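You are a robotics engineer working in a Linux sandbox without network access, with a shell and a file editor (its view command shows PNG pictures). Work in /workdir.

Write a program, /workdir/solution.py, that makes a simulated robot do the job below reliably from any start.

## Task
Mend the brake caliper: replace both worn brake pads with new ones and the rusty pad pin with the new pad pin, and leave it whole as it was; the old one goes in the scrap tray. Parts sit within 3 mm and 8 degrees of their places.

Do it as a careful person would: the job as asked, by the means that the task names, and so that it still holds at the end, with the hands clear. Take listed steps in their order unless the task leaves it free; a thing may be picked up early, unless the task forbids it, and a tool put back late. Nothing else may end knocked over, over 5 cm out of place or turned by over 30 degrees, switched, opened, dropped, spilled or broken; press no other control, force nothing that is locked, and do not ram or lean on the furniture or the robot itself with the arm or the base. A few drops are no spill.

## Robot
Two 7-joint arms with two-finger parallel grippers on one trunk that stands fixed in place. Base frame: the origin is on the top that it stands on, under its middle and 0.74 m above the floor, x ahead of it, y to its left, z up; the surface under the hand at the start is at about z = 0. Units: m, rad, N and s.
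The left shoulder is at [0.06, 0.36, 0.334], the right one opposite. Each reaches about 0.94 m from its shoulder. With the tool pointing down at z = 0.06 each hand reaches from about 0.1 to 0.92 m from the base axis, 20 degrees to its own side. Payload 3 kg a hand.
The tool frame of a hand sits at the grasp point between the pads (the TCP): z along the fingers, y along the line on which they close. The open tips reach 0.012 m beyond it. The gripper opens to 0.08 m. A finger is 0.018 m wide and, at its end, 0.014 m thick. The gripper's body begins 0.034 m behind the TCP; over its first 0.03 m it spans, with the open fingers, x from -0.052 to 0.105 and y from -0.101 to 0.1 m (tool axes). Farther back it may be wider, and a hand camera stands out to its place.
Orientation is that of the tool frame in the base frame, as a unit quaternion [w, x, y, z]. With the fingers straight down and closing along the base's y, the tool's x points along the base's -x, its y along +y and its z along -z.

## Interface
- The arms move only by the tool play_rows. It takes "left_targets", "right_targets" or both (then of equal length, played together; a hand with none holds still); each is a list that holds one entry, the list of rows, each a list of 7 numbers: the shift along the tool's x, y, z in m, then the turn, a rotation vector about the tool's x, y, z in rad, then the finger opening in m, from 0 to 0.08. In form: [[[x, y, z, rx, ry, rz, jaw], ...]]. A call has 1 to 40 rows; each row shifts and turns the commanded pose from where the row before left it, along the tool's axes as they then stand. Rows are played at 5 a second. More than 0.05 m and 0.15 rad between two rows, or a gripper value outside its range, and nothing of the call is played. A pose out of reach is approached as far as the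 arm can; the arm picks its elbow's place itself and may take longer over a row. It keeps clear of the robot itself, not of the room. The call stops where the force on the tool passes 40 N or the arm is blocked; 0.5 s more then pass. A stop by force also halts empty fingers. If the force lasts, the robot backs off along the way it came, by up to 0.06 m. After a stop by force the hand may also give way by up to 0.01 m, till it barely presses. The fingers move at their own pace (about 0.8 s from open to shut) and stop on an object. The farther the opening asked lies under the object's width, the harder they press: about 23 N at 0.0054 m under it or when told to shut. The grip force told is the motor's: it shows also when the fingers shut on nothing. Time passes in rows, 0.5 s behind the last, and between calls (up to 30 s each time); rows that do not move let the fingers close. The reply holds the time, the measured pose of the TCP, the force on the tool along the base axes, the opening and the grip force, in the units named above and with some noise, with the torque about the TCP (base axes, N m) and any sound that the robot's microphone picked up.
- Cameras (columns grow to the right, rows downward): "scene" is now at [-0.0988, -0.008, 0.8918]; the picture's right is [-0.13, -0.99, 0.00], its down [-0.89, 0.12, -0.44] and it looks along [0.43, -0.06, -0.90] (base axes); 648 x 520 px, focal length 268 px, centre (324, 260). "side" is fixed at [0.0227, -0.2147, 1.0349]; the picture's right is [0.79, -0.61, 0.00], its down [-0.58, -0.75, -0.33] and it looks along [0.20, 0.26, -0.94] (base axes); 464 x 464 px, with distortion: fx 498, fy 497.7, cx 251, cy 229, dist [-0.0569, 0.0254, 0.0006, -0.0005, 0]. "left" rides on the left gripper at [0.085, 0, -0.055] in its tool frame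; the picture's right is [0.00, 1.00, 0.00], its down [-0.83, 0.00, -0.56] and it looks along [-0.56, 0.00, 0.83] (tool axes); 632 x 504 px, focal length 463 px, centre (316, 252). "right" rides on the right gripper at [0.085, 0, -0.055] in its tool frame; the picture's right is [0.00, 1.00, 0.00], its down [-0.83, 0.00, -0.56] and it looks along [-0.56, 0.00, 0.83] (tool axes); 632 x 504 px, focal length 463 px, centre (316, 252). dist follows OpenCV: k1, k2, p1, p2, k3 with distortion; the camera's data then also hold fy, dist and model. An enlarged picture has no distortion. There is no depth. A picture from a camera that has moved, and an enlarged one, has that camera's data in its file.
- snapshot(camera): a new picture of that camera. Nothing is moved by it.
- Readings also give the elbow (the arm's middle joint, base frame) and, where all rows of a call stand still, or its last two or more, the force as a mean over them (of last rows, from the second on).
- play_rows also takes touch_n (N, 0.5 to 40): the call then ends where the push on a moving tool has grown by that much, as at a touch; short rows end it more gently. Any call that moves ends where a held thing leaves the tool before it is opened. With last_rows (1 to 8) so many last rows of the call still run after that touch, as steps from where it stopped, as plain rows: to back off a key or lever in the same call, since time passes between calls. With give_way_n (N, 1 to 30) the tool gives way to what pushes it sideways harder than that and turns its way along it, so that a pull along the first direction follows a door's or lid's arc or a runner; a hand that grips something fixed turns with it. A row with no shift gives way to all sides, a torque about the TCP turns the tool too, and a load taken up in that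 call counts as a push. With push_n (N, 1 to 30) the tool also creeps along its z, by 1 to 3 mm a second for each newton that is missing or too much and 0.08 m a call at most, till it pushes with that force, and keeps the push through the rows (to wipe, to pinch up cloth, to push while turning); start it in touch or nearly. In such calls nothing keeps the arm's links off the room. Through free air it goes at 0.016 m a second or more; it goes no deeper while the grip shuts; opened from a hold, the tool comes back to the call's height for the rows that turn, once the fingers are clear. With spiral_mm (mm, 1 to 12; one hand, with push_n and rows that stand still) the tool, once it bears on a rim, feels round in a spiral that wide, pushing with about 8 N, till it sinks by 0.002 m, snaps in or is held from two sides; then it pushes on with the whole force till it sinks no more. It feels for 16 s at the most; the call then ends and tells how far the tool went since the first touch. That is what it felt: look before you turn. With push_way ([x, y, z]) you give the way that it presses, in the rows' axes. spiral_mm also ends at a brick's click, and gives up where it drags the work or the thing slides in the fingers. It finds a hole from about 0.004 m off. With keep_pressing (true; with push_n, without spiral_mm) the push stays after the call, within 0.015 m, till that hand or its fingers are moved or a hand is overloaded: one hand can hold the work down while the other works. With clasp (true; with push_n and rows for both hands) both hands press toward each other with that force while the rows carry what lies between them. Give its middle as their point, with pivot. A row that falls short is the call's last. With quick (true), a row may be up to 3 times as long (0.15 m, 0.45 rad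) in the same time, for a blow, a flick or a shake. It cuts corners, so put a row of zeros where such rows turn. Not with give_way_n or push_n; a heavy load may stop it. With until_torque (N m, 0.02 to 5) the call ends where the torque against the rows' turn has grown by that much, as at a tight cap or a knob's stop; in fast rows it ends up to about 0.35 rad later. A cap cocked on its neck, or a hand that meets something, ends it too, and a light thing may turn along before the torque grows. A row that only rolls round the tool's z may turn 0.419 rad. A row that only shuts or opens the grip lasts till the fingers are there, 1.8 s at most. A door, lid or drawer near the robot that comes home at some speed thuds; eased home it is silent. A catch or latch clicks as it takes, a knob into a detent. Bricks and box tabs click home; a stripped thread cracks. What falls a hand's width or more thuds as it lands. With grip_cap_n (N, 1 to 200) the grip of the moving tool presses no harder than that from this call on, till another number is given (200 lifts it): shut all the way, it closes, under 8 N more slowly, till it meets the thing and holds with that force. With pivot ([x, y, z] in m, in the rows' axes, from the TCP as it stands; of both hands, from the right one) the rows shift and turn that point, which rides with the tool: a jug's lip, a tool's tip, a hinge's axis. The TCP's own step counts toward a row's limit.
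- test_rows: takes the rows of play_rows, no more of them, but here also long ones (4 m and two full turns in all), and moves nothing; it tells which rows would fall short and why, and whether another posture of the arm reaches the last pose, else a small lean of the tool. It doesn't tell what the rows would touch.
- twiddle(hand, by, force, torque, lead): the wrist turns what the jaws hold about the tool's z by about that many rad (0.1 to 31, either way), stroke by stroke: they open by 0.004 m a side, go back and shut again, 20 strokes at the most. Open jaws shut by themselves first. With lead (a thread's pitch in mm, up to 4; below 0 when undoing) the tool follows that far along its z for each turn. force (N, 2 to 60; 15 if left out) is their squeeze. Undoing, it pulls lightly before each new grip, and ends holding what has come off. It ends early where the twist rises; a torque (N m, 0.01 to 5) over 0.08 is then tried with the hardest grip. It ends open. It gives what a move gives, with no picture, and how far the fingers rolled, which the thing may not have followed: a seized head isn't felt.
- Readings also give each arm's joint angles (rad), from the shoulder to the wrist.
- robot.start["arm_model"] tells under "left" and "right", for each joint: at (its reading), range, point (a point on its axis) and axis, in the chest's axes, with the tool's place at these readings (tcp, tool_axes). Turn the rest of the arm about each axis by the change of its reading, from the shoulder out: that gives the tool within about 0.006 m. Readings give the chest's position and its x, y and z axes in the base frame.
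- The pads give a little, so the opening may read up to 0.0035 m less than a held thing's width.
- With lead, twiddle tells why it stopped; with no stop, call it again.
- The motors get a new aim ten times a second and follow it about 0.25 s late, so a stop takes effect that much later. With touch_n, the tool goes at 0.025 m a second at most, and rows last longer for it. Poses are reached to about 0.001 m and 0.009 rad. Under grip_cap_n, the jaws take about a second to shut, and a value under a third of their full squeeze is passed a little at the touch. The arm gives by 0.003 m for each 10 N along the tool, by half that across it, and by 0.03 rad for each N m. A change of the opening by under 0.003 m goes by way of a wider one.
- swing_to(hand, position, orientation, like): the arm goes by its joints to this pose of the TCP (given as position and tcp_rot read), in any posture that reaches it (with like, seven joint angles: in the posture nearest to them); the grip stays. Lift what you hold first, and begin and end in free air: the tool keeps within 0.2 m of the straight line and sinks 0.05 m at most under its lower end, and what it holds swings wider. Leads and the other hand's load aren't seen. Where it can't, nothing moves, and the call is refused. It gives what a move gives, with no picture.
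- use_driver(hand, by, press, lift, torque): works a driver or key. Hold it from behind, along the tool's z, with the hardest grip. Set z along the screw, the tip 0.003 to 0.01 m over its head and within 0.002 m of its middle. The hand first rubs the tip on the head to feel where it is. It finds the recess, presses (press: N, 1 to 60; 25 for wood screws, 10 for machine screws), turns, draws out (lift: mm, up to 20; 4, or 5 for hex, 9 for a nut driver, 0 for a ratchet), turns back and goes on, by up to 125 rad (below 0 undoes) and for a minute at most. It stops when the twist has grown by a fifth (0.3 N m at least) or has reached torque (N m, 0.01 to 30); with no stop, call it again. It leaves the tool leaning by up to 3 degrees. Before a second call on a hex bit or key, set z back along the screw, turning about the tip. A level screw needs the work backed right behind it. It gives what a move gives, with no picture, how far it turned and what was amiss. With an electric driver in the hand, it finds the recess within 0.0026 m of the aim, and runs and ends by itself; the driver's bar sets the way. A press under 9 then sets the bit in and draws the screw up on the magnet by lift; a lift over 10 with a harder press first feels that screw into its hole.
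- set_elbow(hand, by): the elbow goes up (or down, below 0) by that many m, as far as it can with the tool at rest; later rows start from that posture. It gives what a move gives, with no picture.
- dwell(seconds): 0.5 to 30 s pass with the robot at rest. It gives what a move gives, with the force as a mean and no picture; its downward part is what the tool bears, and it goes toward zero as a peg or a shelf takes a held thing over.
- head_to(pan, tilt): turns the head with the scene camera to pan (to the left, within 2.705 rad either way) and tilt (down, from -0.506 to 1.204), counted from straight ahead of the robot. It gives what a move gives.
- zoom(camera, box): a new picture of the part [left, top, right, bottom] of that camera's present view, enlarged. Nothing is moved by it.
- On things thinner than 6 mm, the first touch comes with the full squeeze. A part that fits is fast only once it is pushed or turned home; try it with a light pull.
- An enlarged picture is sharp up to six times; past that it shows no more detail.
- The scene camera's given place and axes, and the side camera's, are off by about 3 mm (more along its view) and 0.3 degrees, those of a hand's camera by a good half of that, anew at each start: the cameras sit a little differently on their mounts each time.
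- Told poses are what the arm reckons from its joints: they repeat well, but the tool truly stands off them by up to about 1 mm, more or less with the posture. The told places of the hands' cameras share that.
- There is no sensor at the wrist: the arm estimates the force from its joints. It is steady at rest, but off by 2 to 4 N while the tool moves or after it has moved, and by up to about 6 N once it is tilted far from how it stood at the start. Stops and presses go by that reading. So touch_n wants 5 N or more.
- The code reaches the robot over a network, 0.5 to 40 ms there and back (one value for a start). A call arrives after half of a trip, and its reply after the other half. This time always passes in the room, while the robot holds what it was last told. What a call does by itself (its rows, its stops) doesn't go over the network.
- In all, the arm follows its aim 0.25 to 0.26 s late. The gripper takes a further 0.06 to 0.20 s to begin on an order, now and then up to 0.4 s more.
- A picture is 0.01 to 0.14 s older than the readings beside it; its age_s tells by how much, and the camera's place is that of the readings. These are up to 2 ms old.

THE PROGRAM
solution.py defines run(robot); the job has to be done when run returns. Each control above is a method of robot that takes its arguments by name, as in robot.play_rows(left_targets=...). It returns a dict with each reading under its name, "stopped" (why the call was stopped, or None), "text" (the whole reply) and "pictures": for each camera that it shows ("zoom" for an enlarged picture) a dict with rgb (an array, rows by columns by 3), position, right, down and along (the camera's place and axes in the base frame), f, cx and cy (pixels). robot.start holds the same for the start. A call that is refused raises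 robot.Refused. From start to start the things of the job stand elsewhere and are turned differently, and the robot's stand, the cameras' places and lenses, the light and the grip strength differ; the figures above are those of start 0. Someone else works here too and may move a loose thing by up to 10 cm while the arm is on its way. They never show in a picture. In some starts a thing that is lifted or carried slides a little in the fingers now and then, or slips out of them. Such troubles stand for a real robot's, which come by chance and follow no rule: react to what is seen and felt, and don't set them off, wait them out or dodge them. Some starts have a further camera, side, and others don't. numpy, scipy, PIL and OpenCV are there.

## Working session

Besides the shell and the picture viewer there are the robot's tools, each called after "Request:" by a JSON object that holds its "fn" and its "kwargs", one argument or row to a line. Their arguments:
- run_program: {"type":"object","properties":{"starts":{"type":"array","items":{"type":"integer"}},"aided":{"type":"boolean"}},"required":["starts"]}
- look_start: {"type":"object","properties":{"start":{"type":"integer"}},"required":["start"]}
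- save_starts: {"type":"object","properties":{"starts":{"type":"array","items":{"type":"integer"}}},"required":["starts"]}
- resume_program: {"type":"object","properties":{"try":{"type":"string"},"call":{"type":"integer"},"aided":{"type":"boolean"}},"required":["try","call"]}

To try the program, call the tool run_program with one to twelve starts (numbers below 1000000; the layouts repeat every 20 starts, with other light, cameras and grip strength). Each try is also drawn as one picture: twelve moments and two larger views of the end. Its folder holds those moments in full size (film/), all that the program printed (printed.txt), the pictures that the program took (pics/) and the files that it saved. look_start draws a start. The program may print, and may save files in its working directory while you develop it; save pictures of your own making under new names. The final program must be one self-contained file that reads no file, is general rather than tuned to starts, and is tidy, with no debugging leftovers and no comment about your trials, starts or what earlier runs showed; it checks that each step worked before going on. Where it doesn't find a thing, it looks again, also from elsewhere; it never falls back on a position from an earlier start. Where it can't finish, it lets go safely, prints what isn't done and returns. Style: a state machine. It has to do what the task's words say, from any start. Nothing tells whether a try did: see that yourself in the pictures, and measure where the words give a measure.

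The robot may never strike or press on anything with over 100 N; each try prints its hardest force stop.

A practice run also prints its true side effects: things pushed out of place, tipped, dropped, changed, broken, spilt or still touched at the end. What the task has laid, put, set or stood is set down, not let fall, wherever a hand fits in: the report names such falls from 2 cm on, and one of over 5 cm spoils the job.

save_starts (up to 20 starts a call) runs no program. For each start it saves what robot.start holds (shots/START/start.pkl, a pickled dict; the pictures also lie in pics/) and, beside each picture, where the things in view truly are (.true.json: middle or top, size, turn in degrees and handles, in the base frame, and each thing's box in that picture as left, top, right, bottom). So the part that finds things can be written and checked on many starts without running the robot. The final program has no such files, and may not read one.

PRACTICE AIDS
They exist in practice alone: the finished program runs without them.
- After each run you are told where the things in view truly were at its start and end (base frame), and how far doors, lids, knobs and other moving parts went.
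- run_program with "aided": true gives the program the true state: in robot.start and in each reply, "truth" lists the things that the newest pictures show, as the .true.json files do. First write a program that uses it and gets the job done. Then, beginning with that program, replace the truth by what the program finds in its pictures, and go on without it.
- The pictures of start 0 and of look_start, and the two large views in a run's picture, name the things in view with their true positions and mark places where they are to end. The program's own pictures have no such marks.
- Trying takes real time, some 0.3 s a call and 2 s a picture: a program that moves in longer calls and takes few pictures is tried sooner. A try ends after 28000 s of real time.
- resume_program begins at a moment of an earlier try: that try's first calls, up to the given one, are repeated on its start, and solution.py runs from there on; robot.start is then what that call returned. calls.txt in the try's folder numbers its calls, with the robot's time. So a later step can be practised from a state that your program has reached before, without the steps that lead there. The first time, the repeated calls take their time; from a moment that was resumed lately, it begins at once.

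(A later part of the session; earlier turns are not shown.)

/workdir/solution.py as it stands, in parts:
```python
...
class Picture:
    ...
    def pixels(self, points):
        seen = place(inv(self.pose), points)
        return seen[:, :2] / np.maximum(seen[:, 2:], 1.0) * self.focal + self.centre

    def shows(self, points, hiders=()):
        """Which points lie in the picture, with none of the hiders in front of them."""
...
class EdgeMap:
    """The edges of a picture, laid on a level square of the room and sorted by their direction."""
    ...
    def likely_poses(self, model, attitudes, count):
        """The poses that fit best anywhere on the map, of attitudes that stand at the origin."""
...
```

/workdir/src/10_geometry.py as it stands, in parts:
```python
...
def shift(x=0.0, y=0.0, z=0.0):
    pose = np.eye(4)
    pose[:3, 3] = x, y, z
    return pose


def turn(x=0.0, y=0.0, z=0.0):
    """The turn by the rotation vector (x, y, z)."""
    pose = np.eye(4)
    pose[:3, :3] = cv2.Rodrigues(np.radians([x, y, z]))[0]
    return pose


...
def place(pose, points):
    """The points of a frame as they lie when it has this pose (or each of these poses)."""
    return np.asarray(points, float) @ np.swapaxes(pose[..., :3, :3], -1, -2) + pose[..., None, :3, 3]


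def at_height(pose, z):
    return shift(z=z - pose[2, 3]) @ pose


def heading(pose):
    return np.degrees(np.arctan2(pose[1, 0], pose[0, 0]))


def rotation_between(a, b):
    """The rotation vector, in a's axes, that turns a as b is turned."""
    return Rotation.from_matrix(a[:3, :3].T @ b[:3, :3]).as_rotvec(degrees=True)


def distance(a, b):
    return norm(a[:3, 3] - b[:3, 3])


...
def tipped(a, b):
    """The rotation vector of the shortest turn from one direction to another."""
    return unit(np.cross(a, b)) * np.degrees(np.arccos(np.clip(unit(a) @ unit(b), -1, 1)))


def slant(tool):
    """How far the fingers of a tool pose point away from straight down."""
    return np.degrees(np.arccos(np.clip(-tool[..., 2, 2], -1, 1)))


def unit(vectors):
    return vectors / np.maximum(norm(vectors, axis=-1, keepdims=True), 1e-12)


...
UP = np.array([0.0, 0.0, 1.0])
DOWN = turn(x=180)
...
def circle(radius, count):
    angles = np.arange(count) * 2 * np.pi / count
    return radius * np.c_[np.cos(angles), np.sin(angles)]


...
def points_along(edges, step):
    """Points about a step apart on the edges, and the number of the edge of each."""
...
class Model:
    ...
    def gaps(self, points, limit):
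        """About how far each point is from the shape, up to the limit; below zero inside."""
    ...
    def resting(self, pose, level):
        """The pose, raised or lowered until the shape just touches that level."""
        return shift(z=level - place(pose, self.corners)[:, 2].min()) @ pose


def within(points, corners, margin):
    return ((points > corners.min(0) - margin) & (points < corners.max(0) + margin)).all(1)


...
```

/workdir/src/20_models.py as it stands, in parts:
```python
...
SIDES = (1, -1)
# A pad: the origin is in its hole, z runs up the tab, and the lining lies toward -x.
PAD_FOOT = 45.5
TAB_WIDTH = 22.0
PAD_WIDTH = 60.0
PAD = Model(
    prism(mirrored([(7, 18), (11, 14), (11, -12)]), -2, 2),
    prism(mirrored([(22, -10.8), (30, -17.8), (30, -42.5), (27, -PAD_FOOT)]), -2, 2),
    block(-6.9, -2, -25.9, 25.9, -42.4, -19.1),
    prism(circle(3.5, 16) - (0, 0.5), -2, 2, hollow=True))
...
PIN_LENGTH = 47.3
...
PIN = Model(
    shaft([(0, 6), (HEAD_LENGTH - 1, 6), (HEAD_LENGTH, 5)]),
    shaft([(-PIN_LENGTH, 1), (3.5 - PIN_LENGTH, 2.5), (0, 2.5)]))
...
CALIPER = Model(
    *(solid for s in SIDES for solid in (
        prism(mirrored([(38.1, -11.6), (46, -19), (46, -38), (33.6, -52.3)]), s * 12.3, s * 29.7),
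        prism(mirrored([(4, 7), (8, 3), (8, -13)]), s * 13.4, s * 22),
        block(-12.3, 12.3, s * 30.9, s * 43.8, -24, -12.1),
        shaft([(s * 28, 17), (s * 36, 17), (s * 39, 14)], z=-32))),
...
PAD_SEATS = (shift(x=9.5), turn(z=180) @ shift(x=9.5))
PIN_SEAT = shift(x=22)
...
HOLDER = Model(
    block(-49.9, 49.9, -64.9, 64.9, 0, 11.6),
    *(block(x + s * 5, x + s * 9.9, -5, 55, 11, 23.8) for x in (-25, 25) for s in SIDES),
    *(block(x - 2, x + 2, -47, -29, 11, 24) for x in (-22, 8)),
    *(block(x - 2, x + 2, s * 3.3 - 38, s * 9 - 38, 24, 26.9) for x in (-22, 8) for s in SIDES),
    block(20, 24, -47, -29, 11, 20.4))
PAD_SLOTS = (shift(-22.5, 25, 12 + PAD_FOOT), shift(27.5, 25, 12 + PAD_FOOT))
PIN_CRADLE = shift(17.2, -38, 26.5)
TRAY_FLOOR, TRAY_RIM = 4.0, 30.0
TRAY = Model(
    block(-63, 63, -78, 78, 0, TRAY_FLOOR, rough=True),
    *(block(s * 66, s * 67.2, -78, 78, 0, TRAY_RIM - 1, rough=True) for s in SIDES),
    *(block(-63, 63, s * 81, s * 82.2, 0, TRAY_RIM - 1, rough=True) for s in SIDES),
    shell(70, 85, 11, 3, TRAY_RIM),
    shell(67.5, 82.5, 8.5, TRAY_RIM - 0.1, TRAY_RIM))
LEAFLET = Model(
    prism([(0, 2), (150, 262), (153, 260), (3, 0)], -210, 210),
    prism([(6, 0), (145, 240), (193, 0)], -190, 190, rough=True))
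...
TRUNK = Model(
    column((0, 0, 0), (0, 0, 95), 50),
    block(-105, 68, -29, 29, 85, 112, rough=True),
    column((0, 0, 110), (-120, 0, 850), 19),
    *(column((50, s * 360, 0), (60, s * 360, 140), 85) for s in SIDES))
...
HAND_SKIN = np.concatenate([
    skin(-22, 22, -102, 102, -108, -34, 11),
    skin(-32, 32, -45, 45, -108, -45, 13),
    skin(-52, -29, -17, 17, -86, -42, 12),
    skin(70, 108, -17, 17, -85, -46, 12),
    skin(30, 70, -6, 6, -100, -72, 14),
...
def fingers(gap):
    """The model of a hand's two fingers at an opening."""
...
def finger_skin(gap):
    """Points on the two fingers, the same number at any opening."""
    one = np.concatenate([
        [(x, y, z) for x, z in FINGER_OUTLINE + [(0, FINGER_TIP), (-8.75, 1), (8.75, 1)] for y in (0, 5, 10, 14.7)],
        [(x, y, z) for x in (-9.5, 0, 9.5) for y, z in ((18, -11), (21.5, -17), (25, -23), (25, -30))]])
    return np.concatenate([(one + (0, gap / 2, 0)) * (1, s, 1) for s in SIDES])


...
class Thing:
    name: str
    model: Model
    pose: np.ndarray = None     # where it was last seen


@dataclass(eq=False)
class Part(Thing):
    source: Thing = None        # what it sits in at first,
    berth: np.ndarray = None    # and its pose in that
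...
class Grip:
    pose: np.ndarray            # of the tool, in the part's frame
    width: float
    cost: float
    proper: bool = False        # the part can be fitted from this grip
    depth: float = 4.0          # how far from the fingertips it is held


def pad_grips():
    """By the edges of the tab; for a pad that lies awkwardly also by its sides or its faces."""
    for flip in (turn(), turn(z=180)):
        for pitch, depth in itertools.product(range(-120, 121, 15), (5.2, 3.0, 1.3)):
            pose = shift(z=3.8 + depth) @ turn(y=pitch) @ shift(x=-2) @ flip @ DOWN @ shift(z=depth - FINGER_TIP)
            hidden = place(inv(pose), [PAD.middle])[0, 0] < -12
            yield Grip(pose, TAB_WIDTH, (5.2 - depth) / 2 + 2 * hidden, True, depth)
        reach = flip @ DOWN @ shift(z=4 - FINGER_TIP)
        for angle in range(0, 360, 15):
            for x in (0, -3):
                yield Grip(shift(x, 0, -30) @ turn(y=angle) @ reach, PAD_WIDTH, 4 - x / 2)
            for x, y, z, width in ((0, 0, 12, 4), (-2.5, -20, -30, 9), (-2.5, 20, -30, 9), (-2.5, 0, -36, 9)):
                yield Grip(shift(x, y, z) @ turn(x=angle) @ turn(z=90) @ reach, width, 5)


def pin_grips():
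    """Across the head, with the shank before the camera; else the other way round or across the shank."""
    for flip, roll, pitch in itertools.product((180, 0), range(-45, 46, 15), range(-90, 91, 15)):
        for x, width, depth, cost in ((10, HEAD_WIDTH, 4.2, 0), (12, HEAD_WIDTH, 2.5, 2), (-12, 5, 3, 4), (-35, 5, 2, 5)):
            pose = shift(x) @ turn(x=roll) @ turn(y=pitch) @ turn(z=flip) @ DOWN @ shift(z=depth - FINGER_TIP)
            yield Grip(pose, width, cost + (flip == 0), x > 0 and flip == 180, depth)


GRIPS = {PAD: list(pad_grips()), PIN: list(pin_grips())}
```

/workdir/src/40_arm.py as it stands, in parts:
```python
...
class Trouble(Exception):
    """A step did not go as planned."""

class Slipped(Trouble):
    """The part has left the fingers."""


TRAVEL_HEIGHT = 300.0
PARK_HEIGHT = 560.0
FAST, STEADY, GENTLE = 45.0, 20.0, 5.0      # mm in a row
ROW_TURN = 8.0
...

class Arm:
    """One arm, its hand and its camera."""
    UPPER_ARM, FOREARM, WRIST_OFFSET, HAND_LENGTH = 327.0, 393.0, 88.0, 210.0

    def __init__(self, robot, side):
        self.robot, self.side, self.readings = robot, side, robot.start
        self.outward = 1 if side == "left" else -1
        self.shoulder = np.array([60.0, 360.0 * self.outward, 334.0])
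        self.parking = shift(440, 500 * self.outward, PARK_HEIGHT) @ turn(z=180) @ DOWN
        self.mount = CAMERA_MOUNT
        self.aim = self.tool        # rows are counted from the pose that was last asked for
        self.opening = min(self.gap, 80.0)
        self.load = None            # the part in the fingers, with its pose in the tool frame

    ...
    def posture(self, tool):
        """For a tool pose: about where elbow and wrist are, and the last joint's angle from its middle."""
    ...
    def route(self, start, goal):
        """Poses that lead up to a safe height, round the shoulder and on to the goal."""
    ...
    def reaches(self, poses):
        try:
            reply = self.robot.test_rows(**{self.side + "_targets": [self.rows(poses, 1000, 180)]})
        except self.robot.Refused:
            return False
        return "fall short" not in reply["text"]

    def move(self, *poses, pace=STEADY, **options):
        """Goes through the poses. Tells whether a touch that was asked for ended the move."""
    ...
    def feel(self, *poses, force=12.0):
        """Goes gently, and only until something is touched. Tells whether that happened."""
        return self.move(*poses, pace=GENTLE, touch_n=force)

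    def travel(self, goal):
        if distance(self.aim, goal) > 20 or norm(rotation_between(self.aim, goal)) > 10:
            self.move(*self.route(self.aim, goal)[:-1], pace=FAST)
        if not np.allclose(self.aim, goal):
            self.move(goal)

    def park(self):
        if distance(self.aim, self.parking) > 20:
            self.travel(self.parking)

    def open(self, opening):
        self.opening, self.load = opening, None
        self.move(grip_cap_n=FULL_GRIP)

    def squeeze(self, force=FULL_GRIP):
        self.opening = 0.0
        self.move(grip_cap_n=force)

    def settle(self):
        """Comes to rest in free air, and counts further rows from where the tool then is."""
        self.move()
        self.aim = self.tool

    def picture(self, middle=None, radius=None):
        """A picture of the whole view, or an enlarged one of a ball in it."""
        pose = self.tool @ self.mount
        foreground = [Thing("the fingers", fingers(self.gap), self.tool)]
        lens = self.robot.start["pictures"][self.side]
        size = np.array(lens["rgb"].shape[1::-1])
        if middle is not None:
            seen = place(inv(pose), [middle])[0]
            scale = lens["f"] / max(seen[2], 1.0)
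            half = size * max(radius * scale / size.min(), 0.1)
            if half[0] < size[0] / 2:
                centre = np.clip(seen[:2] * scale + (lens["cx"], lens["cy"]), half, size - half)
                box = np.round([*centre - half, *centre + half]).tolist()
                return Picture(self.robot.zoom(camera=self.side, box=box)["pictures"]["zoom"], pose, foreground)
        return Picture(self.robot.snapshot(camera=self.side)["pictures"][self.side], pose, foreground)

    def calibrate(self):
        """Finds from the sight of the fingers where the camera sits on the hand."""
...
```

```bash
cd /workdir && python3 - <<'E'
s=open('src/20_models.py').read()
s=s.replace("    depth: float = 4.0          # how far from the fingertips it is held\n","")
s=s.replace("(5.2, 3.0, 1.3)","(5.2, 3.7, 2.5)").replace("2 * hidden, True, depth)","2 * hidden, True)").replace("x > 0 and flip == 180, depth)","x > 0 and flip == 180)")
s=s.replace("PAD_FOOT = 45.5\n","PAD_FOOT = 45.5\nPAD_HINGE = (0.0, 0.0, 8.0)     # where the fingers hold the tab by its edges\n")
open('src/20_models.py','w').write(s)
s=open('src/40_arm.py').read()
s=s.replace("        self.opening = min(self.gap, 80.0)\n","        self.way_out = UP\n        self.opening = min(self.gap, 80.0)\n")
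s=s.replace('''    def park(self):
''','''    def withdraw(self):
        if self.aim[2, 3] < TRAVEL_HEIGHT - 5:
            self.move(backed(self.aim, self.way_out))
        self.way_out = UP

    def park(self):
        self.withdraw()
''')
s=s.replace('''class Arm:
''','''def backed(tool, way, length=np.inf):
    """The tool pose, taken back along a rising way by that length, but not above the travel height."""
    return shift(*way * np.clip((TRAVEL_HEIGHT - tool[2, 3]) / way[2], 0, length)) @ tool


class Arm:
''')
s=s.replace('''class Slipped(Trouble):
    """The part has left the fingers."""
''','''class Slipped(Trouble):
    """The part has left the fingers."""


class NoRoom(Trouble):
    """No arm has the room or the reach for a step."""
''')
open('src/40_arm.py','w').write(s)
s=open('src/10_geometry.py').read()
s=s.replace('''def at_height(pose, z):
    return shift(z=z - pose[2, 3]) @ pose
''','''def rolled_upright(pose):
    """The pose, rolled about its x until its z points up as far as it can."""
    return pose @ turn(x=np.degrees(np.arctan2(-pose[2, 1], pose[2, 2])))
''')
open('src/10_geometry.py','w').write(s)
E
cat > src/50_bench.py <<'E'


# ------------------------------------------------------------------------------------ the bench

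LEAST_MATCH = {CALIPER: 0.3, HOLDER: 0.38, TRAY: 0.42, LEAFLET: 0.5, PAD: 0.33, PIN: 0.35}
STANDING_DOUBT = (5, 5, 2, 0.5, 0.5, 3)
SEATED_DOUBT = (3, 3, 2, 3, 5, 3)
LOOSE_DOUBT = (8, 8, 8, 10, 10, 10)
HELD_DOUBT = {PAD: (5, 1.5, 5, 3, 14, 4), PIN: (5, 1, 3, 1, 10, 3)}


class Bench:
    """The things of the job, and where they were last seen."""

    def __init__(self):
        self.caliper = caliper = Thing("the caliper", CALIPER)
        self.holder = holder = Thing("the holder of the new parts", HOLDER)
        self.tray = Thing("the scrap tray", TRAY)
        self.leaflet = Thing("the leaflet", LEAFLET)
        self.fixtures = [caliper, holder, self.tray]
        self.parts = [      # in the order of the work
            Part("the rusty pin", PIN, None, caliper, PIN_SEAT),
            Part("the first worn pad", PAD, None, caliper, PAD_SEATS[0]),
            Part("the second worn pad", PAD, None, caliper, PAD_SEATS[1]),
            Part("the first new pad", PAD, None, holder, PAD_SLOTS[1], PAD_SEATS[0]),
            Part("the second new pad", PAD, None, holder, PAD_SLOTS[0], PAD_SEATS[1]),
            Part("the new pin", PIN, None, holder, PIN_CRADLE, PIN_SEAT)]
        self.things = [Thing("the robot", TRUNK, np.eye(4)), self.leaflet, *self.fixtures, *self.parts]

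    def others(self, *apart):
        return [thing for thing in self.things if thing.pose is not None and thing not in apart]

    def bearer(self, part):
        """The fixture in or over which the part is."""
        for fixture in self.fixtures:
            if part.pose is not None and fixture.pose is not None:
                middle = place(inv(fixture.pose), [part.middle])
                if within(middle[:, :2], fixture.model.corners[:, :2], 0)[0]:
                    return fixture
        return None

    def riders(self, thing):
        return [part for part in self.parts if self.bearer(part) is thing]

    def depth_in_bore(self, pin_pose):
        """How far the tip of a pin is inside the caliper's bore; zero for a pin elsewhere."""
        head, tip = place(inv(self.caliper.pose @ PIN_SEAT) @ pin_pose, [(0, 0, 0), (-PIN_LENGTH, 0, 0)])
        return max(2 - tip[0], 0) if norm(tip[1:]) < 5 and head[0] > max(-4, tip[0] + 40) else 0.0

    def offset_from_seat(self, part, pose):
        return (inv(self.caliper.pose @ part.seat) @ pose)[:3, 3]

    def is_done(self, part):
        if part.pose is None:
            return False
        if part.seat is None:
            return self.bearer(part) is self.tray and part.middle[2] < TRAY_RIM - 2
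        facing = (self.caliper.pose @ part.seat)[:3, 0] @ part.pose[:3, 0]
        play = (1.2, 2.5, 2.5) if part.model is PIN else (3, 2.5, 1.8)
        return facing > 0.98 and (np.abs(self.offset_from_seat(part, part.pose)) < play).all()

    def note(self, thing, pose):
        """Takes a new pose for the thing; what rides on it goes along."""
        if thing.pose is not None:
            if thing in (self.caliper, self.tray) and norm(rotation_between(thing.pose, pose)) > 90:
                pose = pose @ turn(z=180)
            for part in self.riders(thing):
                part.pose = pose @ inv(thing.pose) @ part.pose
        thing.pose = rolled_upright(pose) if thing.model is PIN else pose

    def sighting(self, thing, pose, pictures, doubt):
        return fit(thing.model, pose, pictures, doubt, self.others(thing))

    def confirm(self, thing, pictures, doubt):
        """Looks for the thing near its noted pose, and notes it anew if it is there."""
        sighting = self.sighting(thing, thing.pose, pictures, doubt)
        if sighting.weight < LEAST_MATCH[thing.model]:
            return False
        self.note(thing, sighting.pose)
        return True

    def hunt_fixture(self, thing, arm, spot, radius):
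        """Looks for a standing thing within a radius of a spot, and notes it if it is there."""
        model = thing.model
        standing = model.resting(np.eye(4), 0)
        middle = np.array([*spot[:2], place(standing, [model.middle])[0, 2]])
        cell = model.radius / 45
        picture = arm.picture(middle, radius + model.radius)
        guesses = EdgeMap(picture, middle, radius + model.radius, cell).likely_poses(
            model, [standing @ turn(z=angle) for angle in range(0, 360, 5)], 8)
        hiders = self.others(thing, *self.riders(thing))
        best = max((fit(model, guess, [picture], (3 * cell, 3 * cell, 1, 0.3, 0.3, 4), hiders) for guess in guesses),
                   key=lambda sighting: sighting.weight, default=None)
        if best is None:
            return False
        if picture.focal < 2 * norm(picture.pose[:3, 3] - middle):
            picture = arm.picture(place(best.pose, [model.middle])[0], 1.2 * model.radius)
            best = fit(model, best.pose, [picture], STANDING_DOUBT, hiders)
        if best.weight < LEAST_MATCH[model] or best.in_view < 0.5:
            return False
        self.note(thing, best.pose)
        return True

    def room(self, points, limit):
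        """The least gap between the points and any thing, up to the limit."""
        return min(thing.model.gaps(place(inv(thing.pose), points), limit).min() for thing in self.others())

    def bare_spots(self, overview):
        """Spots on the table where the overview shows nothing but the mat, and where no thing has come since."""
        shares = cv2.blur(overview.rgb.astype(np.float32) + 1, (5, 5))
        shares /= shares.sum(-1, keepdims=True)
        grid = np.array([(x, y, 0.0) for x in range(150, 481, 30) for y in range(-330, 331, 30)])

        def tints(points):
            columns, rows = overview.pixels(points).round().astype(int).T
            return shares[rows, columns]

        mat = np.median(tints(grid[overview.shows(grid)]), axis=0)
        patch = np.array([(x, y, 0.0) for radius in (12, 28, 44) for x, y in circle(radius, 16)])
        return [spot for spot in grid
                if overview.shows(spot + patch).all() and norm(tints(spot + patch) - mat, axis=1).max() < 0.04
                and self.room(spot + patch + (0, 0, 4), 20) >= 20]
E
cat > src/60_plans.py <<'E'


# ------------------------------------------------------------------------------------- planning

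@dataclass(eq=False)
class Plan:
    """One way for an arm to do a step."""
    arm: Arm
    tools: list                 # the tool's poses at the place of work
    opening: float
    cost: float
    way: np.ndarray             # the direction from which the hand comes and in which it leaves
    grip: Grip = None
    laid: list = ()             # the poses that a part takes while it is laid down
    onward: "Plan" = None       # the step after this one, which has to be possible as well

    def __post_init__(self):
        _, wrist, roll = self.arm.posture(self.tools[-1])
        span = norm(wrist - self.arm.shoulder)
        self.cost += slant(self.tools[-1]) / 15 + max(abs(roll) - 125, 0) / 12 + max(310 - span, span - 650, 0) / 25
        self.cost += self.onward.cost if self.onward else 0
        if abs(roll) > 160 or not 200 < span < 715:
            self.cost = np.inf

    def hindrance(self, bench):
        """The cost of tight spots on the way in and at the place of work; infinite where there is no room."""
        tools = np.array([self.tools[-1]] + [backed(self.tools[0], self.way, length)
                                             for length in (0, 12, 30, 60, 100, 150, 210)])
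        checks = []
        if self.laid:
            points = place(np.array(self.laid), points_along(self.arm.load.model.edges, 6)[0])
            points[..., 2] = points[..., 2].min() + 7
            checks.append((points, 2.5, 5))
        checks += [(place(tools, finger_skin(self.opening)), 0.1, 1.0), (place(tools, HAND_SKIN), 4, 20)]
        joints = [self.arm.joints(tool) for tool in tools[:5]]
        cost = 0.0
        for points, needed, wanted in checks + [(np.array(joints), 45, 80)]:
            gap = min(bench.room(points.reshape(-1, 3), wanted), points[..., 2].min())
            if gap < needed:
                return np.inf
            cost += (wanted - gap) / (wanted - needed) * min(wanted / 2, 4)
        return cost + (self.onward.hindrance(bench) if self.onward else 0)

    def path(self, start):
        poses = self.arm.route(start, backed(self.tools[0], self.way)) + [self.tools[0], self.tools[-1]]
        if self.onward:
            poses.append(backed(poses[-1], self.way))
            poses += self.onward.path(poses[-1])
        return poses


MOST_SLANT = 62.0
PIN_STANDOFF = PIN_LENGTH + 5


def ways_in(tool):
    """Directions from which the hand may come to a pose, with their costs."""
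    yield UP, 0.0
    if slant(tool) > 10:
        yield unit(UP - tool[:3, 2]), 0.5
        yield -tool[:3, 2], 1.0


def lookouts(arm, eye, target, rolls):
    """Plans to hold the camera at the eye, with the target in the free upper part of its picture."""
    camera = shift(*eye) @ turn(*tipped(-UP, np.subtract(target, eye))) @ DOWN
    for roll in rolls:
        tool = camera @ turn(z=roll) @ turn(x=-13 if arm.load else -4) @ inv(arm.mount)
        yield Plan(arm, [tool], arm.gap, norm(rotation_between(arm.aim, tool)) / 90, UP)


def fittings(arm, bench, part, grip, held):
    """Plans to bring a part that is held so to its seat."""
    seat = bench.caliper.pose @ part.seat
    if part.model is PIN:
        choices = [[seat @ shift(x) @ turn(x=roll) @ inv(DOWN @ rolled_upright(DOWN @ held))
                    for x in (PIN_STANDOFF, 1.5)] for roll in (0, -20, 20)]
    else:
        choices = [[seat @ shift(z=0.5) @ inv(held)]]
    for tools in choices:
        if grip.proper and slant(tools[0]) < 36:
            yield Plan(arm, tools, grip.width + 4, 0.0, UP)


def pickings(arm, bench, part):
    """Plans to pick a part up; those from which a new part can be fitted at once cost less."""
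    depth = bench.depth_in_bore(part.pose) if part.model is PIN else 0
    guided = depth > 0 or part.model is PAD and part.pose[2, 2] > 0.95
    for grip in GRIPS[part.model]:
        tool = part.pose @ grip.pose
        if slant(tool) > MOST_SLANT:
            continue
        tools = [tool, shift(*bench.caliper.pose[:3, 0] * depth) @ tool]
        sequels = [(None, 0.0)]
        if part.seat is not None:
            sequels = [(None, 7.0)] + [(plan, 0.0) for plan in fittings(arm, bench, part, grip, inv(grip.pose))]
        for (way, detour), (onward, delay), (spare, risk) in itertools.product(
                [(UP, 0.0)] if guided else ways_in(tool), sequels, ((12, 0.0), (5, 1.5))):
            yield Plan(arm, tools, grip.width + spare, grip.cost + detour + delay + risk, way, grip, onward=onward)


def swing(load, pitches, lean):
    """Poses of tool and pad while the pad, with its foot on the ground, hinges in the fingers to a lean."""
    hinge = place(load.pose, [PAD_HINGE])[0]
    tools, poses = [], []
    for pitch, angle in zip(np.linspace(*pitches, 7), np.linspace(0, lean - pitches[1] - lean_in_hand(load), 7)):
        held = shift(*hinge) @ turn(y=angle) @ shift(*-hinge) @ load.pose
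        pose = DOWN @ turn(y=pitch) @ held
        poses.append(PAD.resting(shift(*-place(pose, [(0, 0, -PAD_FOOT)])[0]) @ pose, -0.7))
        tools.append(poses[-1] @ inv(held))
    return tools, poses


def lean_in_hand(pad):
    """How far the foot of a held pad has swung toward the camera."""
    return np.degrees(np.arctan2(-pad.pose[0, 2], -pad.pose[2, 2]))


def ways_to_lay(load, grip):
    """Ways to lay a held part flat near the origin: the poses of the tool and of the part, and a cost."""
    hinged = load.model is PAD and grip.proper
    if hinged:
        for side, pitch in itertools.product(SIDES, (20, 12, 0)):
            if 10 < pitch + side * lean_in_hand(load) < 70:
                yield *swing(load, (side * pitch, side * pitch), side * 76), (20 - pitch) / 10 + (side < 0)
    axis = (DOWN @ load.pose)[:3, 0]
    levelling = tipped(axis, axis * (1, 1, 0) if load.model is PIN else np.copysign(UP, axis[2]))
    for angle in {min(norm(levelling), limit) for limit in (0, 15, 30, 45)}:
        for roll in (0, -20, 20) if load.model is PIN else (0,):
            pose = load.model.resting(turn(*unit(levelling) * angle) @ DOWN @ load.pose @ turn(x=roll), 0.3)
            yield [pose @ inv(load.pose)], [pose], (norm(levelling) - angle) / 8


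def ways_to_stand(load):
    """The way to raise a pad that sticks out of the fingers sideways until it is in line with them."""
    side, lean = np.sign(lean_in_hand(load)), abs(lean_in_hand(load))
    yield *swing(load, (side * min(82 - lean, 22), side * 22), side * 16), 0.0


def layings(arm, grip, ways, spots):
    """Plans for each of these ways at each spot (a pose and a cost), with the hand turned every way."""
    for (tools, poses, cost), (spot, remoteness), yaw in itertools.product(ways, spots, range(0, 360, 30)):
        frame = spot @ turn(z=yaw) @ shift(*-place(poses[-1], [arm.load.model.middle])[0, :2])
        yield Plan(arm, [frame @ tool for tool in tools], grip.width + 8, cost + remoteness + (yaw % 90 > 0), UP,
                   laid=[frame @ pose for pose in poses])


def tray_spots(tray, model):
    """Spots in the tray; those that leave the most room for the other parts cost least."""
    best = (34, 0) if model is PIN else (24, 38)
    for x, y in itertools.product((-best[0], 0, best[0]), (-38, 0, 38)):
        yield tray.pose @ shift(x, y, TRAY_FLOOR), norm(np.abs((x, y)) - best) / 15
E
cat > src/70_job.py <<'E'


# -------------------------------------------------------------------------------------- the job

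class State(Enum):
    SURVEY = auto()         # calibrate the cameras and look over the bench
    TAKE_STOCK = auto()     # see which way the caliper faces and where the parts sit
    CHOOSE = auto()         # decide what is to be done next
    SEARCH = auto()         # look for a missing thing from several sides
    APPROACH = auto()       # bring a hand over the part and look at it closely
    GRASP = auto()
    DRAW_OUT = auto()       # take the part clear and see how it sits in the fingers
    SCRAP = auto()
    FIT_PAD = auto()
    FIT_PIN = auto()
    STAND_UP = auto()       # bring a pad that was picked up flat in line with the fingers
    SET_ASIDE = auto()      # lay a part on the table to take it anew
    INSPECT = auto()        # look over the finished work
    GIVE_UP = auto()
    LEAVE = auto()
    END = auto()


OVERVIEW_EYE, BENCH_MIDDLE = np.array([330.0, 0.0, 700.0]), np.array([350.0, 0.0, 0.0])
HOVER = 60.0
MOST_SETBACKS = 9
MOST_STATES = 400
HINGE_GRIP, DANGLING_GRIP = 6.0, 3.0        # N
PAD_PUSH, PIN_PUSH = 14.0, 26.0             # N


class Job:
    """The state machine. Each state is the method of its name, which gives the next state."""

    def __init__(self, robot):
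        self.arms = [Arm(robot, "right"), Arm(robot, "left")]
        self.arm = self.arms[0]
        self.bench = Bench()
        self.part = self.bench.parts[0]
        self.plan = None                    # of the latest pick
        self.failed_grips = []
        self.overview = None
        self.missing, self.last_seen = None, {}
        self.stock_taken = self.inspected = False

    def run(self):
        state = State.SURVEY
        for count in itertools.count():
            if count == MOST_STATES:
                state = State.GIVE_UP
            try:
                state = getattr(self, state.name.lower())()
            except Trouble as trouble:
                state = self.after_trouble(state, trouble)
            if state is State.END:
                return

    def after_trouble(self, state, trouble):
        print(f"{state.name}, {self.part.name}: {trouble}")
        self.part.setbacks += 1
        if isinstance(trouble, Slipped):
            self.last_seen[self.part] = self.arm.tool[:3, 3]
            self.arm.load = None
        elif state in (State.APPROACH, State.GRASP) and self.plan:
            self.failed_grips.append((self.part, self.plan.arm, self.plan.grip))
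        if state is State.GIVE_UP:
            return State.LEAVE
        if self.part.setbacks > MOST_SETBACKS:
            return State.GIVE_UP
        return State.DRAW_OUT if self.arm.load else State.CHOOSE

    # Helpers of the states

    def best_plan(self, plans):
        """The cheapest of the plans that has room and is in reach. Its arm takes over; the other is parked."""
        self.arm.withdraw()
        queue = [(plan.cost + (plan.arm is not self.arm), number, False, plan)
                 for number, plan in enumerate(plans) if plan.cost < np.inf]
        heapq.heapify(queue)
        tests = 0
        while queue and tests < 60:
            cost, number, has_room, plan = heapq.heappop(queue)
            if not has_room:
                cost += plan.hindrance(self.bench)
                if cost < np.inf:
                    heapq.heappush(queue, (cost, number, True, plan))
                continue
            if plan.arm is not self.arm:
                self.arm.park()
                self.arm = plan.arm
            tests += 1
            if self.arm.reaches(plan.path(self.arm.aim)):
                return plan
        raise NoRoom("no hand has room for it")

    def go_in(self, plan, short=0.0):
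        """Brings the hand to this far before the plan's first pose."""
        self.arm.travel(backed(plan.tools[0], plan.way))
        self.arm.way_out = plan.way
        self.arm.move(backed(plan.tools[0], plan.way, short))
        self.arm.settle()

    def look_from(self, eye, target, rolls=range(0, 360, 30)):
        arms = [self.arm] if self.arm.load else self.arms
        plan = self.best_plan(plan for arm in arms for plan in lookouts(arm, eye, target, rolls))
        if not self.arm.load:
            self.arm.opening = 80.0
        self.go_in(plan)

    def look_over(self, fixture):
        """Looks down on a fixture and finds it anew, as it may have been moved."""
        away = unit((fixture.middle - self.bench.caliper.middle) * (1, 1, 0))
        self.look_from(fixture.middle * (1, 1, 0) + 30 * away + (0, 0, 400), fixture.middle)
        return self.bench.hunt_fixture(fixture, self.arm, fixture.middle, 110)

    def confirm(self, thing, doubt):
        return self.bench.confirm(thing, [self.arm.picture(thing.middle, thing.model.radius + 12)], doubt)

    def miss(self, thing):
        """Leads to the search for a thing that is not where it was."""
        if thing.pose is not None:
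            self.last_seen[thing] = thing.middle
        if thing in self.bench.parts:
            thing.pose = None
        self.missing = thing
        return State.SEARCH

    def see_load(self):
        """Sees how the part sits in the fingers now."""
        arm, load = self.arm, self.arm.load
        picture = arm.picture(place(arm.tool, [load.middle])[0], load.model.radius + 8, past_load=False)
        sighting = max((fit(load.model, arm.tool @ load.pose, [picture], np.multiply(HELD_DOUBT[load.model], scale))
                        for scale in (0.4, 1, 2)), key=lambda each: each.weight)
        if sighting.weight < LEAST_MATCH[load.model]:
            return False
        load.pose = inv(arm.tool) @ sighting.pose
        return True

    def let_go(self, opening):
        self.bench.note(self.part, self.arm.tool @ self.arm.load.pose)
        self.arm.open(opening)

    def lay_down(self, plan):
        """From over its spot: sets the part on the ground, lets a pad hinge down flat, and lets go."""
        arm = self.arm
        arm.move(backed(plan.tools[0], UP, 35))
        if arm.feel(plan.tools[0]) and distance(arm.tool, plan.tools[0]) > 15:
            raise Trouble("something is in the way where it was to lie")
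        if len(plan.tools) > 1:
            arm.squeeze(HINGE_GRIP)
            arm.move(*plan.tools[1:], pace=GENTLE)
            arm.load.pose = inv(plan.tools[-1]) @ plan.laid[-1]
        self.let_go(plan.opening)
        arm.withdraw()

    def table_spots(self):
        spots = self.bench.bare_spots(self.overview)
        costs = [norm((spot - self.bench.caliper.middle)[:2]) / 100 + abs(spot[1]) / 100 for spot in spots]
        return [(shift(*spots[index]), costs[index]) for index in np.argsort(costs)[:40]]

    # The states

    def survey(self):
        self.arms[1].park()
        for arm in self.arms:
            arm.calibrate()
        self.look_from(OVERVIEW_EYE, BENCH_MIDDLE, rolls=(90, 270))
        self.overview = self.arm.picture()
        for thing in (*self.bench.fixtures, self.bench.leaflet):
            self.bench.hunt_fixture(thing, self.arm, BENCH_MIDDLE, 330)
        return State.CHOOSE

    def take_stock(self):
        caliper, rusty_pin = self.bench.caliper, self.bench.parts[0]
        aside = np.append(circle(20, 7)[self.part.setbacks % 7] * self.part.setbacks, 240)
        self.look_from(caliper.middle + aside, caliper.middle)
        pictures = [self.arm.picture(caliper.middle, CALIPER.radius)]
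        if not self.bench.confirm(caliper, pictures, STANDING_DOUBT):
            return self.miss(caliper)
        poses = [caliper.pose, caliper.pose @ turn(z=180)]
        matches = [self.bench.sighting(rusty_pin, pose @ PIN_SEAT, pictures, (2, 1, 1, 1, 1, 1)).match for pose in poses]
        if max(matches) < 1.3 * min(matches):
            raise Trouble("it is not clear on which side its head is")
        caliper.pose = poses[np.argmax(matches)]
        for part in self.bench.parts:
            part.pose = part.source.pose @ part.berth
        self.stock_taken = True
        return State.CHOOSE

    def choose(self):
        if self.overview is None:
            return State.SURVEY
        for fixture in self.bench.fixtures:
            if fixture.pose is None:
                return self.miss(fixture)
        if not self.stock_taken:
            return State.TAKE_STOCK
        if self.arm.load:
            if self.part.seat is None:
                return State.SCRAP
            return State.FIT_PIN if self.part.model is PIN else State.FIT_PAD
        for part in self.bench.parts:
            if not self.bench.is_done(part):
                self.part, self.inspected = part, False
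                return self.miss(part) if part.pose is None else State.APPROACH
        return State.LEAVE if self.inspected else State.INSPECT

    def search(self):
        return State.GIVE_UP

    def approach(self):
        part, bearer = self.part, self.bench.bearer(self.part)
        plans = [plan for arm in self.arms for plan in pickings(arm, self.bench, part)]
        for plan in plans:
            plan.cost += 1.5 * self.failed_grips.count((part, plan.arm, plan.grip))
        self.plan = self.best_plan(plans)
        self.arm.opening = max(self.plan.opening, 36.0)
        self.go_in(self.plan, HOVER)
        if bearer in (self.bench.caliper, self.bench.holder) and not self.confirm(bearer, STANDING_DOUBT):
            return self.miss(bearer)
        hidden = part.model is PIN and self.bench.depth_in_bore(part.pose) > 0
        if not hidden and not self.confirm(part, SEATED_DOUBT if bearer is part.source else LOOSE_DOUBT):
            return self.miss(part)
        if distance(part.pose @ self.plan.grip.pose, self.plan.tools[0]) > 8:
            return State.APPROACH
        return State.GRASP

    def grasp(self):
        arm, part, grip = self.arm, self.part, self.plan.grip
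        tool = part.pose @ grip.pose
        arm.opening = self.plan.opening
        arm.move(backed(tool, self.plan.way, HOVER - 5), backed(tool, self.plan.way, 30))
        if arm.feel(tool) and distance(arm.tool, tool) > 2.5:
            self.miss(part)
            raise Trouble("the fingers met something on their way to it")
        arm.squeeze()
        if not grip.width - 3.5 < arm.gap < grip.width + 1.5:
            arm.open(self.plan.opening)
            self.miss(part)
            raise Trouble("the fingers did not close on it as they should")
        arm.load, part.pose = Thing(part.name, part.model, inv(arm.tool) @ part.pose), None
        return State.DRAW_OUT

    def draw_out(self):
        arm = self.arm
        depth = self.bench.depth_in_bore(arm.tool @ arm.load.pose) if self.part.model is PIN else 0
        if depth > 0:
            arm.move(shift(*self.bench.caliper.pose[:3, 0] * (depth + 8)) @ arm.aim, pace=GENTLE)
        else:
            arm.move(backed(arm.aim, arm.way_out, 40), pace=GENTLE)
        arm.withdraw()
        arm.settle()
        self.see_load()
        return State.CHOOSE

    def scrap(self):
        arm, tray, grip = self.arm, self.bench.tray, self.plan.grip
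        if not self.look_over(tray):
            return self.miss(tray)
        self.see_load()
        plan = self.best_plan(layings(arm, grip, ways_to_lay(arm.load, grip), tray_spots(tray, self.part.model)))
        self.go_in(plan, HOVER)
        self.confirm(tray, STANDING_DOUBT)
        self.lay_down(plan)
        if not self.look_over(tray):
            return self.miss(tray)
        return State.CHOOSE if self.confirm(self.part, (12, 8, 8, 10, 20, 10)) else self.miss(self.part)

    def fit_pad(self):
        arm, part, caliper = self.arm, self.part, self.bench.caliper
        try:
            plan = self.best_plan(fittings(arm, self.bench, part, self.plan.grip, arm.load.pose))
        except NoRoom:
            return State.STAND_UP if self.plan.grip.proper and abs(lean_in_hand(arm.load)) > 20 else State.SET_ASIDE
        self.go_in(plan, 75)
        if not (self.see_load() and self.confirm(caliper, STANDING_DOUBT)):
            raise Trouble("it and the caliper are not both seen clearly")

        def tool(inward, height):
            return caliper.pose @ part.seat @ shift(-inward, 0, height) @ inv(arm.load.pose)

        # The foot enters well clear of the housing's edge, then moves out so that the lining passes the disc.
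        arm.move(tool(1.5, 70), tool(1.5, 58), pace=GENTLE)
        arm.settle()
        arm.feel(tool(1.5, 54), tool(1.5, 31), tool(-0.2, 29), tool(-0.2, 20), tool(0, -1.5), force=PAD_PUSH)
        if self.bench.offset_from_seat(part, arm.tool @ arm.load.pose)[2] > 2.5:
            raise Trouble("it caught on its way into the caliper")
        self.let_go(plan.opening)
        arm.move(backed(arm.aim, UP, 20), pace=GENTLE)
        arm.move(backed(arm.aim, UP, 40))
        arm.settle()
        self.confirm(caliper, STANDING_DOUBT)
        return State.CHOOSE if self.confirm(part, SEATED_DOUBT) else self.miss(part)

    def fit_pin(self):
        arm, part, caliper = self.arm, self.part, self.bench.caliper
        try:
            plan = self.best_plan(fittings(arm, self.bench, part, self.plan.grip, arm.load.pose))
        except NoRoom:
            return State.SET_ASIDE

        def tool(outward):
            upright = rolled_upright(plan.tools[0] @ arm.load.pose)
            return caliper.pose @ part.seat @ shift(outward) @ inv(upright) @ plan.tools[0]

        arm.travel(backed(plan.tools[-1], UP, 50))
        arm.settle()
        if not (self.see_load() and self.confirm(caliper, STANDING_DOUBT)):
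            raise Trouble("it and the caliper are not both seen clearly")
        arm.move(backed(tool(PIN_STANDOFF + 4), UP, 40), tool(PIN_STANDOFF + 4))
        arm.move(tool(PIN_STANDOFF), pace=GENTLE)
        arm.settle()
        self.see_load()
        if arm.feel(tool(PIN_STANDOFF - 2), tool(12), force=15):
            raise Trouble("it caught on its way through the bore")
        arm.feel(tool(-5), force=PIN_PUSH)
        self.let_go(plan.opening)
        arm.move(backed(arm.aim, UP, 15), pace=GENTLE)
        self.look_over(caliper)
        return State.CHOOSE if self.confirm(part, SEATED_DOUBT) else self.miss(part)

    def stand_up(self):
        arm = self.arm
        plan = self.best_plan(layings(arm, self.plan.grip, ways_to_stand(arm.load), self.table_spots()))
        self.go_in(plan, 30)
        arm.feel(plan.tools[0])
        arm.squeeze(DANGLING_GRIP)
        arm.move(*plan.tools[1:], pace=GENTLE)
        arm.squeeze()
        arm.load.pose = inv(plan.tools[-1]) @ plan.laid[-1]
        return State.DRAW_OUT

    def set_aside(self):
        arm, grip = self.arm, self.plan.grip
        plans = list(layings(arm, grip, ways_to_lay(arm.load, grip), self.table_spots()))
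        if self.part.model is PIN:
            for plan in plans:
                plan.cost += 2 * (1 - plan.laid[-1][:3, 0] @ self.bench.caliper.pose[:3, 0])
        plan = self.best_plan(plans)
        self.go_in(plan, 35)
        self.lay_down(plan)
        return self.miss(self.part)

    def inspect(self):
        self.inspected = True
        for fixture, doubt in ((self.bench.caliper, SEATED_DOUBT), (self.bench.tray, LOOSE_DOUBT)):
            if not self.look_over(fixture):
                return self.miss(fixture)
            for part in self.bench.riders(fixture):
                if not self.confirm(part, doubt):
                    return self.miss(part)
        return State.CHOOSE

    def give_up(self):
        if self.arm.load:
            self.set_aside()
        return State.LEAVE

    def leave(self):
        try:
            self.arm.park()
        except Trouble as trouble:
            print(f"The hand could not be parked: {trouble}")
        undone = [f"{part.name} is not in {'the scrap tray' if part.seat is None else 'its seat'}"
                  for part in self.bench.parts if not self.bench.is_done(part)]
        print("Not done: " + "; ".join(undone) + "." if undone else
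              "Done: the new pads and the new pin are in the caliper, the old ones in the scrap tray.")
        return State.END


def run(robot):
    Job(robot).run()
E
python3 - <<'E'
s=open('/workdir/src/20_models.py').read()
s=s.replace('''    pose: np.ndarray = None     # where it was last seen
''','''    pose: np.ndarray = None     # where it was last seen

    @property
    def middle(self):
        return place(self.pose, [self.model.middle])[0]
''')
open('/workdir/src/20_models.py','w').write(s)
s=open('/workdir/src/40_arm.py').read()
s=s.replace("def picture(self, middle=None, radius=None):","def picture(self, middle=None, radius=None, past_load=True):")
s=s.replace('''        lens = self.robot.start''','''        if self.load and past_load:
            foreground.append(Thing(self.load.name, self.load.model, self.tool @ self.load.pose))
        lens = self.robot.start''')
open('/workdir/src/40_arm.py','w').write(s)
E
cat > dev/harness.py <<'E'


# ======================= development harness =======================
import pickle, time, traceback, builtins
np.set_printoptions(precision=1, suppress=True, linewidth=220)
_LOG=[]; _PICS=[]; _FITS=[]; _ST={'t':0,'truth':None,'calls':0}
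_NAMES={id(v):k for k,v in dict(PAD=PAD,PIN=PIN,CALIPER=CALIPER,HOLDER=HOLDER,TRAY=TRAY,LEAFLET=LEAFLET).items()}
def _log(*a): _LOG.append(' '.join(str(x) for x in a))
def print(*a): _log('!!',*a); builtins.print(*a)
def _six(a,b): return np.r_[(inv(a)@b)[:3,3],rotation_between(a,b)]
_picture=Arm.picture
def _pic(self,*a,**k):
    p=_picture(self,*a,**k); p.index=len(_PICS)
    job=_ST['job']
    _PICS.append(dict(jpg=cv2.imencode('.png',p.rgb,[cv2.IMWRITE_PNG_COMPRESSION,1])[1],f=p.focal,cx=p.centre[0]+.5,cy=p.centre[1]+.5,pose=p.pose,tool=self.tool,gap=self.gap,side=self.side,tag=_ST.get('state'),truth=_ST['truth'],
        load=self.load and (_NAMES[id(self.load.model)],self.load.pose),bench=[None if t.pose is None else t.pose.copy() for t in job.bench.things]))
    return p
Arm.picture=_pic
_fit=fit
def fit(model,pose,pictures,doubt,hiders=()):
    s=_fit(model,pose,pictures,doubt,hiders)
    _FITS.append((_NAMES.get(id(model),'fingers'),[p.index for p in pictures],pose,s.pose,s.match,s.in_view,s.weight,doubt))
    return s
def _wrap(cls,name,label):
    f=getattr(cls,name)
    def g(self,*a,**k):
        n=len(_FITS); t=time.process_time(); r=f(self,*a,**k)
        fs=[x for x in _FITS[n:] if x[1]==_FITS[-1][1]]
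        if fs:
            b=max(fs,key=lambda x:x[6]); _log('   ',name,label(self,a),b[0],'->',bool(r),f'w {b[6]:.2f} m {b[4]:.2f} v {b[5]:.2f} pic',b[1],'d',_six(b[2],b[3]),'at',b[3][:3,3],f'cpu {time.process_time()-t:.1f}')
        else: _log('   ',name,label(self,a),'->',bool(r))
        return r
    setattr(cls,name,g)
for _n in ('confirm','hunt_fixture','hunt_part'):
    if hasattr(Bench,_n): _wrap(Bench,_n,lambda s,a:a[0].name)
_wrap(Job,'see_load',lambda s,a:str(_six(DOWN,s.arm.load.pose))); _wrap(Arm,'calibrate',lambda s,a:s.side)
_best=Job.best_plan
def _bp(self,plans):
    t=time.process_time(); n=_ST.get('tests',0)
    try: p=_best(self,plans)
    except NoRoom: _log('    no plan; tests',_ST.get('tests',0)-n,f'cpu {time.process_time()-t:.1f}'); raise
    T=p.tools[-1]; _log('    plan',p.arm.side,f'cost {p.cost:.1f}+{p.hindrance(self.bench):.1f} at',T[:3,3],f'head {heading(T):.0f} slant {slant(T):.0f} roll {p.arm.posture(T)[2]:.0f} way',p.way,'grip',p.grip and (p.grip.width,p.grip.cost,p.grip.proper),'onward',bool(p.onward),'tests',_ST.get('tests',0)-n,f'cpu {time.process_time()-t:.1f}')
    return p
Job.best_plan=_bp
def _state(name):
    f=getattr(Job,name)
    def g(self):
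        _ST['state']=name
        if name!='choose': _log(f"[{_ST['t']:.0f}s call {_ST['calls']}]",name.upper(),self.part.name)
        return f(self)
    setattr(Job,name,g)
for _s in State:
    if _s is not State.END: _state(_s.name.lower())
class _Robot:
    def __init__(s,r): s.r=r; s.start=r.start; s.Refused=r.Refused
    def __getattr__(s,n):
        f=getattr(s.r,n)
        def g(**k):
            _ST['calls']+=1
            if n=='play_rows' and _INJECT:
                r=_inject(s,k)
                if r is not None: return r
            r=f(**k)
            if r.get('truth'): _ST['truth']=r['truth']
            if n=='test_rows':
                _ST['tests']=_ST.get('tests',0)+1
                if 'fall short' in r['text']: _log('       x',r['text'][:170].replace('\n',' '))
            if n=='play_rows':
                _ST['t']=r['t']; h='left' if 'left_targets' in k else 'right'
                x=[l for l in r['text'].split('\n') if not l.startswith(('t:','left_','right_','chest','head','right joints','left joints'))]
                F=np.array(r[h+'_contact_force'])
                if x or norm(F)>6.5 or 'touch_n' in k or 'grip_cap_n' in k:
                    _log('      ',h[0],r['t'],{a:b for a,b in k.items() if 'targets' not in a},'p',np.array(r[h+'_position'])*1000,'F',F,'gap',round(r[h+'_finger_gap']*1000,1),r[h+'_grasp_force'],[y[:150] for y in x])
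            return r
        return g
_INJECT=None
def run(robot):
    job=_ST['job']=Job(_Robot(robot))
    if '_prepare' in globals(): _prepare(job,robot)
    try: job.run()
    except Exception: print(traceback.format_exc())
    open('log.txt','w').write('\n'.join(_LOG)+'\n'); pickle.dump((_PICS,_FITS),open('log.pkl','wb'))
E
cat > dev/mk.sh <<'E'
#!/bin/sh
cd /workdir && cat src/*.py dev/harness.py "$@" > solution.py && python3 -c "import solution"
E
chmod +x dev/mk.sh; dev/mk.sh; df -h /workdir | tail -1
```

```text
/dev/vda        252G  2.0G   80G   3% /
```

Request:
{"fn": "run_program", "kwargs": {
  "starts": [2],
  "aided": true
}}

```text
start 2: the program ran to its end; ended at 9 s after 7 calls; force stops 0; side effects: none; picture: runs/010_start2/film.png
truly, at the start (base frame, m): new brake pad middle [0.261, -0.184, 0.044], turned -110.0 degrees; new brake pad middle [0.278, -0.137, 0.044], turned -110.0 degrees; new pad pin middle [0.21, -0.14, 0.027], turned 15.0 degrees; worn brake pad middle [0.283, 0.003, 0.168], turned -105.0 degrees; worn brake pad middle [0.287, 0.017, 0.168], turned 75.0 degrees; rusty pad pin middle [0.283, 0.004, 0.181], turned -105.0 degrees; scrap tray top [0.242, 0.179, 0.004], turned -96.0 degrees; brake leaflet middle [0.49, -0.024, 0.133], turned -85.0 degrees
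truly, at the end (base frame, m): new brake pad middle [0.261, -0.184, 0.044], turned -110.0 degrees; new brake pad middle [0.278, -0.137, 0.044], turned -110.0 degrees; new pad pin middle [0.21, -0.14, 0.027], turned 15.0 degrees; worn brake pad middle [0.283, 0.003, 0.168], turned -105.0 degrees; worn brake pad middle [0.287, 0.017, 0.168], turned 75.0 degrees; rusty pad pin middle [0.283, 0.004, 0.181], turned -105.0 degrees; scrap tray top [0.242, 0.179, 0.004], turned -96.0 degrees
Traceback (most recent call last):
  File "solution.py", line 1444, in run
    try: job.run()
         ~~~~~~~^^
  File "solution.py", line 1044, in run
    state = getattr(self, state.name.lower())()
  File "solution.py", line 1414, in g
    return f(self)
  File "solution.py", line 1159, in survey
    self.look_from(OVERVIEW_EYE, BENCH_MIDDLE, rolls=(90, 270))
    ~~~~~~~~~~~~~~^^^^^^^^^^^^^^^^^^^^^^^^^^^^^^^^^^^^^^^^^^^^^
  File "solution.py", line 1097, in look_from
    plan = self.best_plan(plan for arm in arms for plan in lookouts(arm, eye, target, rolls))
  File "solution.py", line 1404, in _bp
    try: p=_best(self,plans)
           ~~~~~^^^^^^^^^^^^
  File "solution.py", line 1076, in best_plan
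    cost += plan.hindrance(self.bench)
            ~~~~~~~~~~~~~~^^^^^^^^^^^^
  File "solution.py", line 875, in hindrance
    joints = [self.arm.joints(tool) for tool in tools[:5]]
              ^^^^^^^^^^^^^^^
AttributeError: 'Arm' object has no attribute 'joints'
```

```bash
cd /workdir && cat runs/010_start2/log.txt
```

```text
[0s call 0] SURVEY the rusty pin
       r 5.7 {'grip_cap_n': 200.0} p [ 597.7 -302.8  452.1] F [-0.2 -1.  -1. ] gap 60.0 0.1 []
    calibrate right fingers -> False w 0.58 m 0.58 v 1.00 pic [0] d [-0.7 -0.3  1.2 -0.  -0.   0. ] at [ 598.4 -303.1  450.9] cpu 0.1
       l 8.3 {'grip_cap_n': 200.0} p [440.1 499.6 560.2] F [0.4 1.  0.4] gap 60.0 0.1 []
    calibrate left fingers -> False w 0.58 m 0.58 v 1.00 pic [1] d [-2.1  0.3  2.7 -0.  -0.   0. ] at [442.2 499.9 557.5] cpu 0.1
!! Traceback (most recent call last):
  File "solution.py", line 1444, in run
    try: job.run()
         ~~~~~~~^^
  File "solution.py", line 1044, in run
    state = getattr(self, state.name.lower())()
  File "solution.py", line 1414, in g
    return f(self)
  File "solution.py", line 1159, in survey
    self.look_from(OVERVIEW_EYE, BENCH_MIDDLE, rolls=(90, 270))
    ~~~~~~~~~~~~~~^^^^^^^^^^^^^^^^^^^^^^^^^^^^^^^^^^^^^^^^^^^^^
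  File "solution.py", line 1097, in look_from
    plan = self.best_plan(plan for arm in arms for plan in lookouts(arm, eye, target, rolls))
  File "solution.py", line 1404, in _bp
    try: p=_best(self,plans)
           ~~~~~^^^^^^^^^^^^
  File "solution.py", line 1076, in best_plan
    cost += plan.hindrance(self.bench)
            ~~~~~~~~~~~~~~^^^^^^^^^^^^
  File "solution.py", line 875, in hindrance
    joints = [self.arm.joints(tool) for tool in tools[:5]]
              ^^^^^^^^^^^^^^^
AttributeError: 'Arm' object has no attribute 'joints'
```

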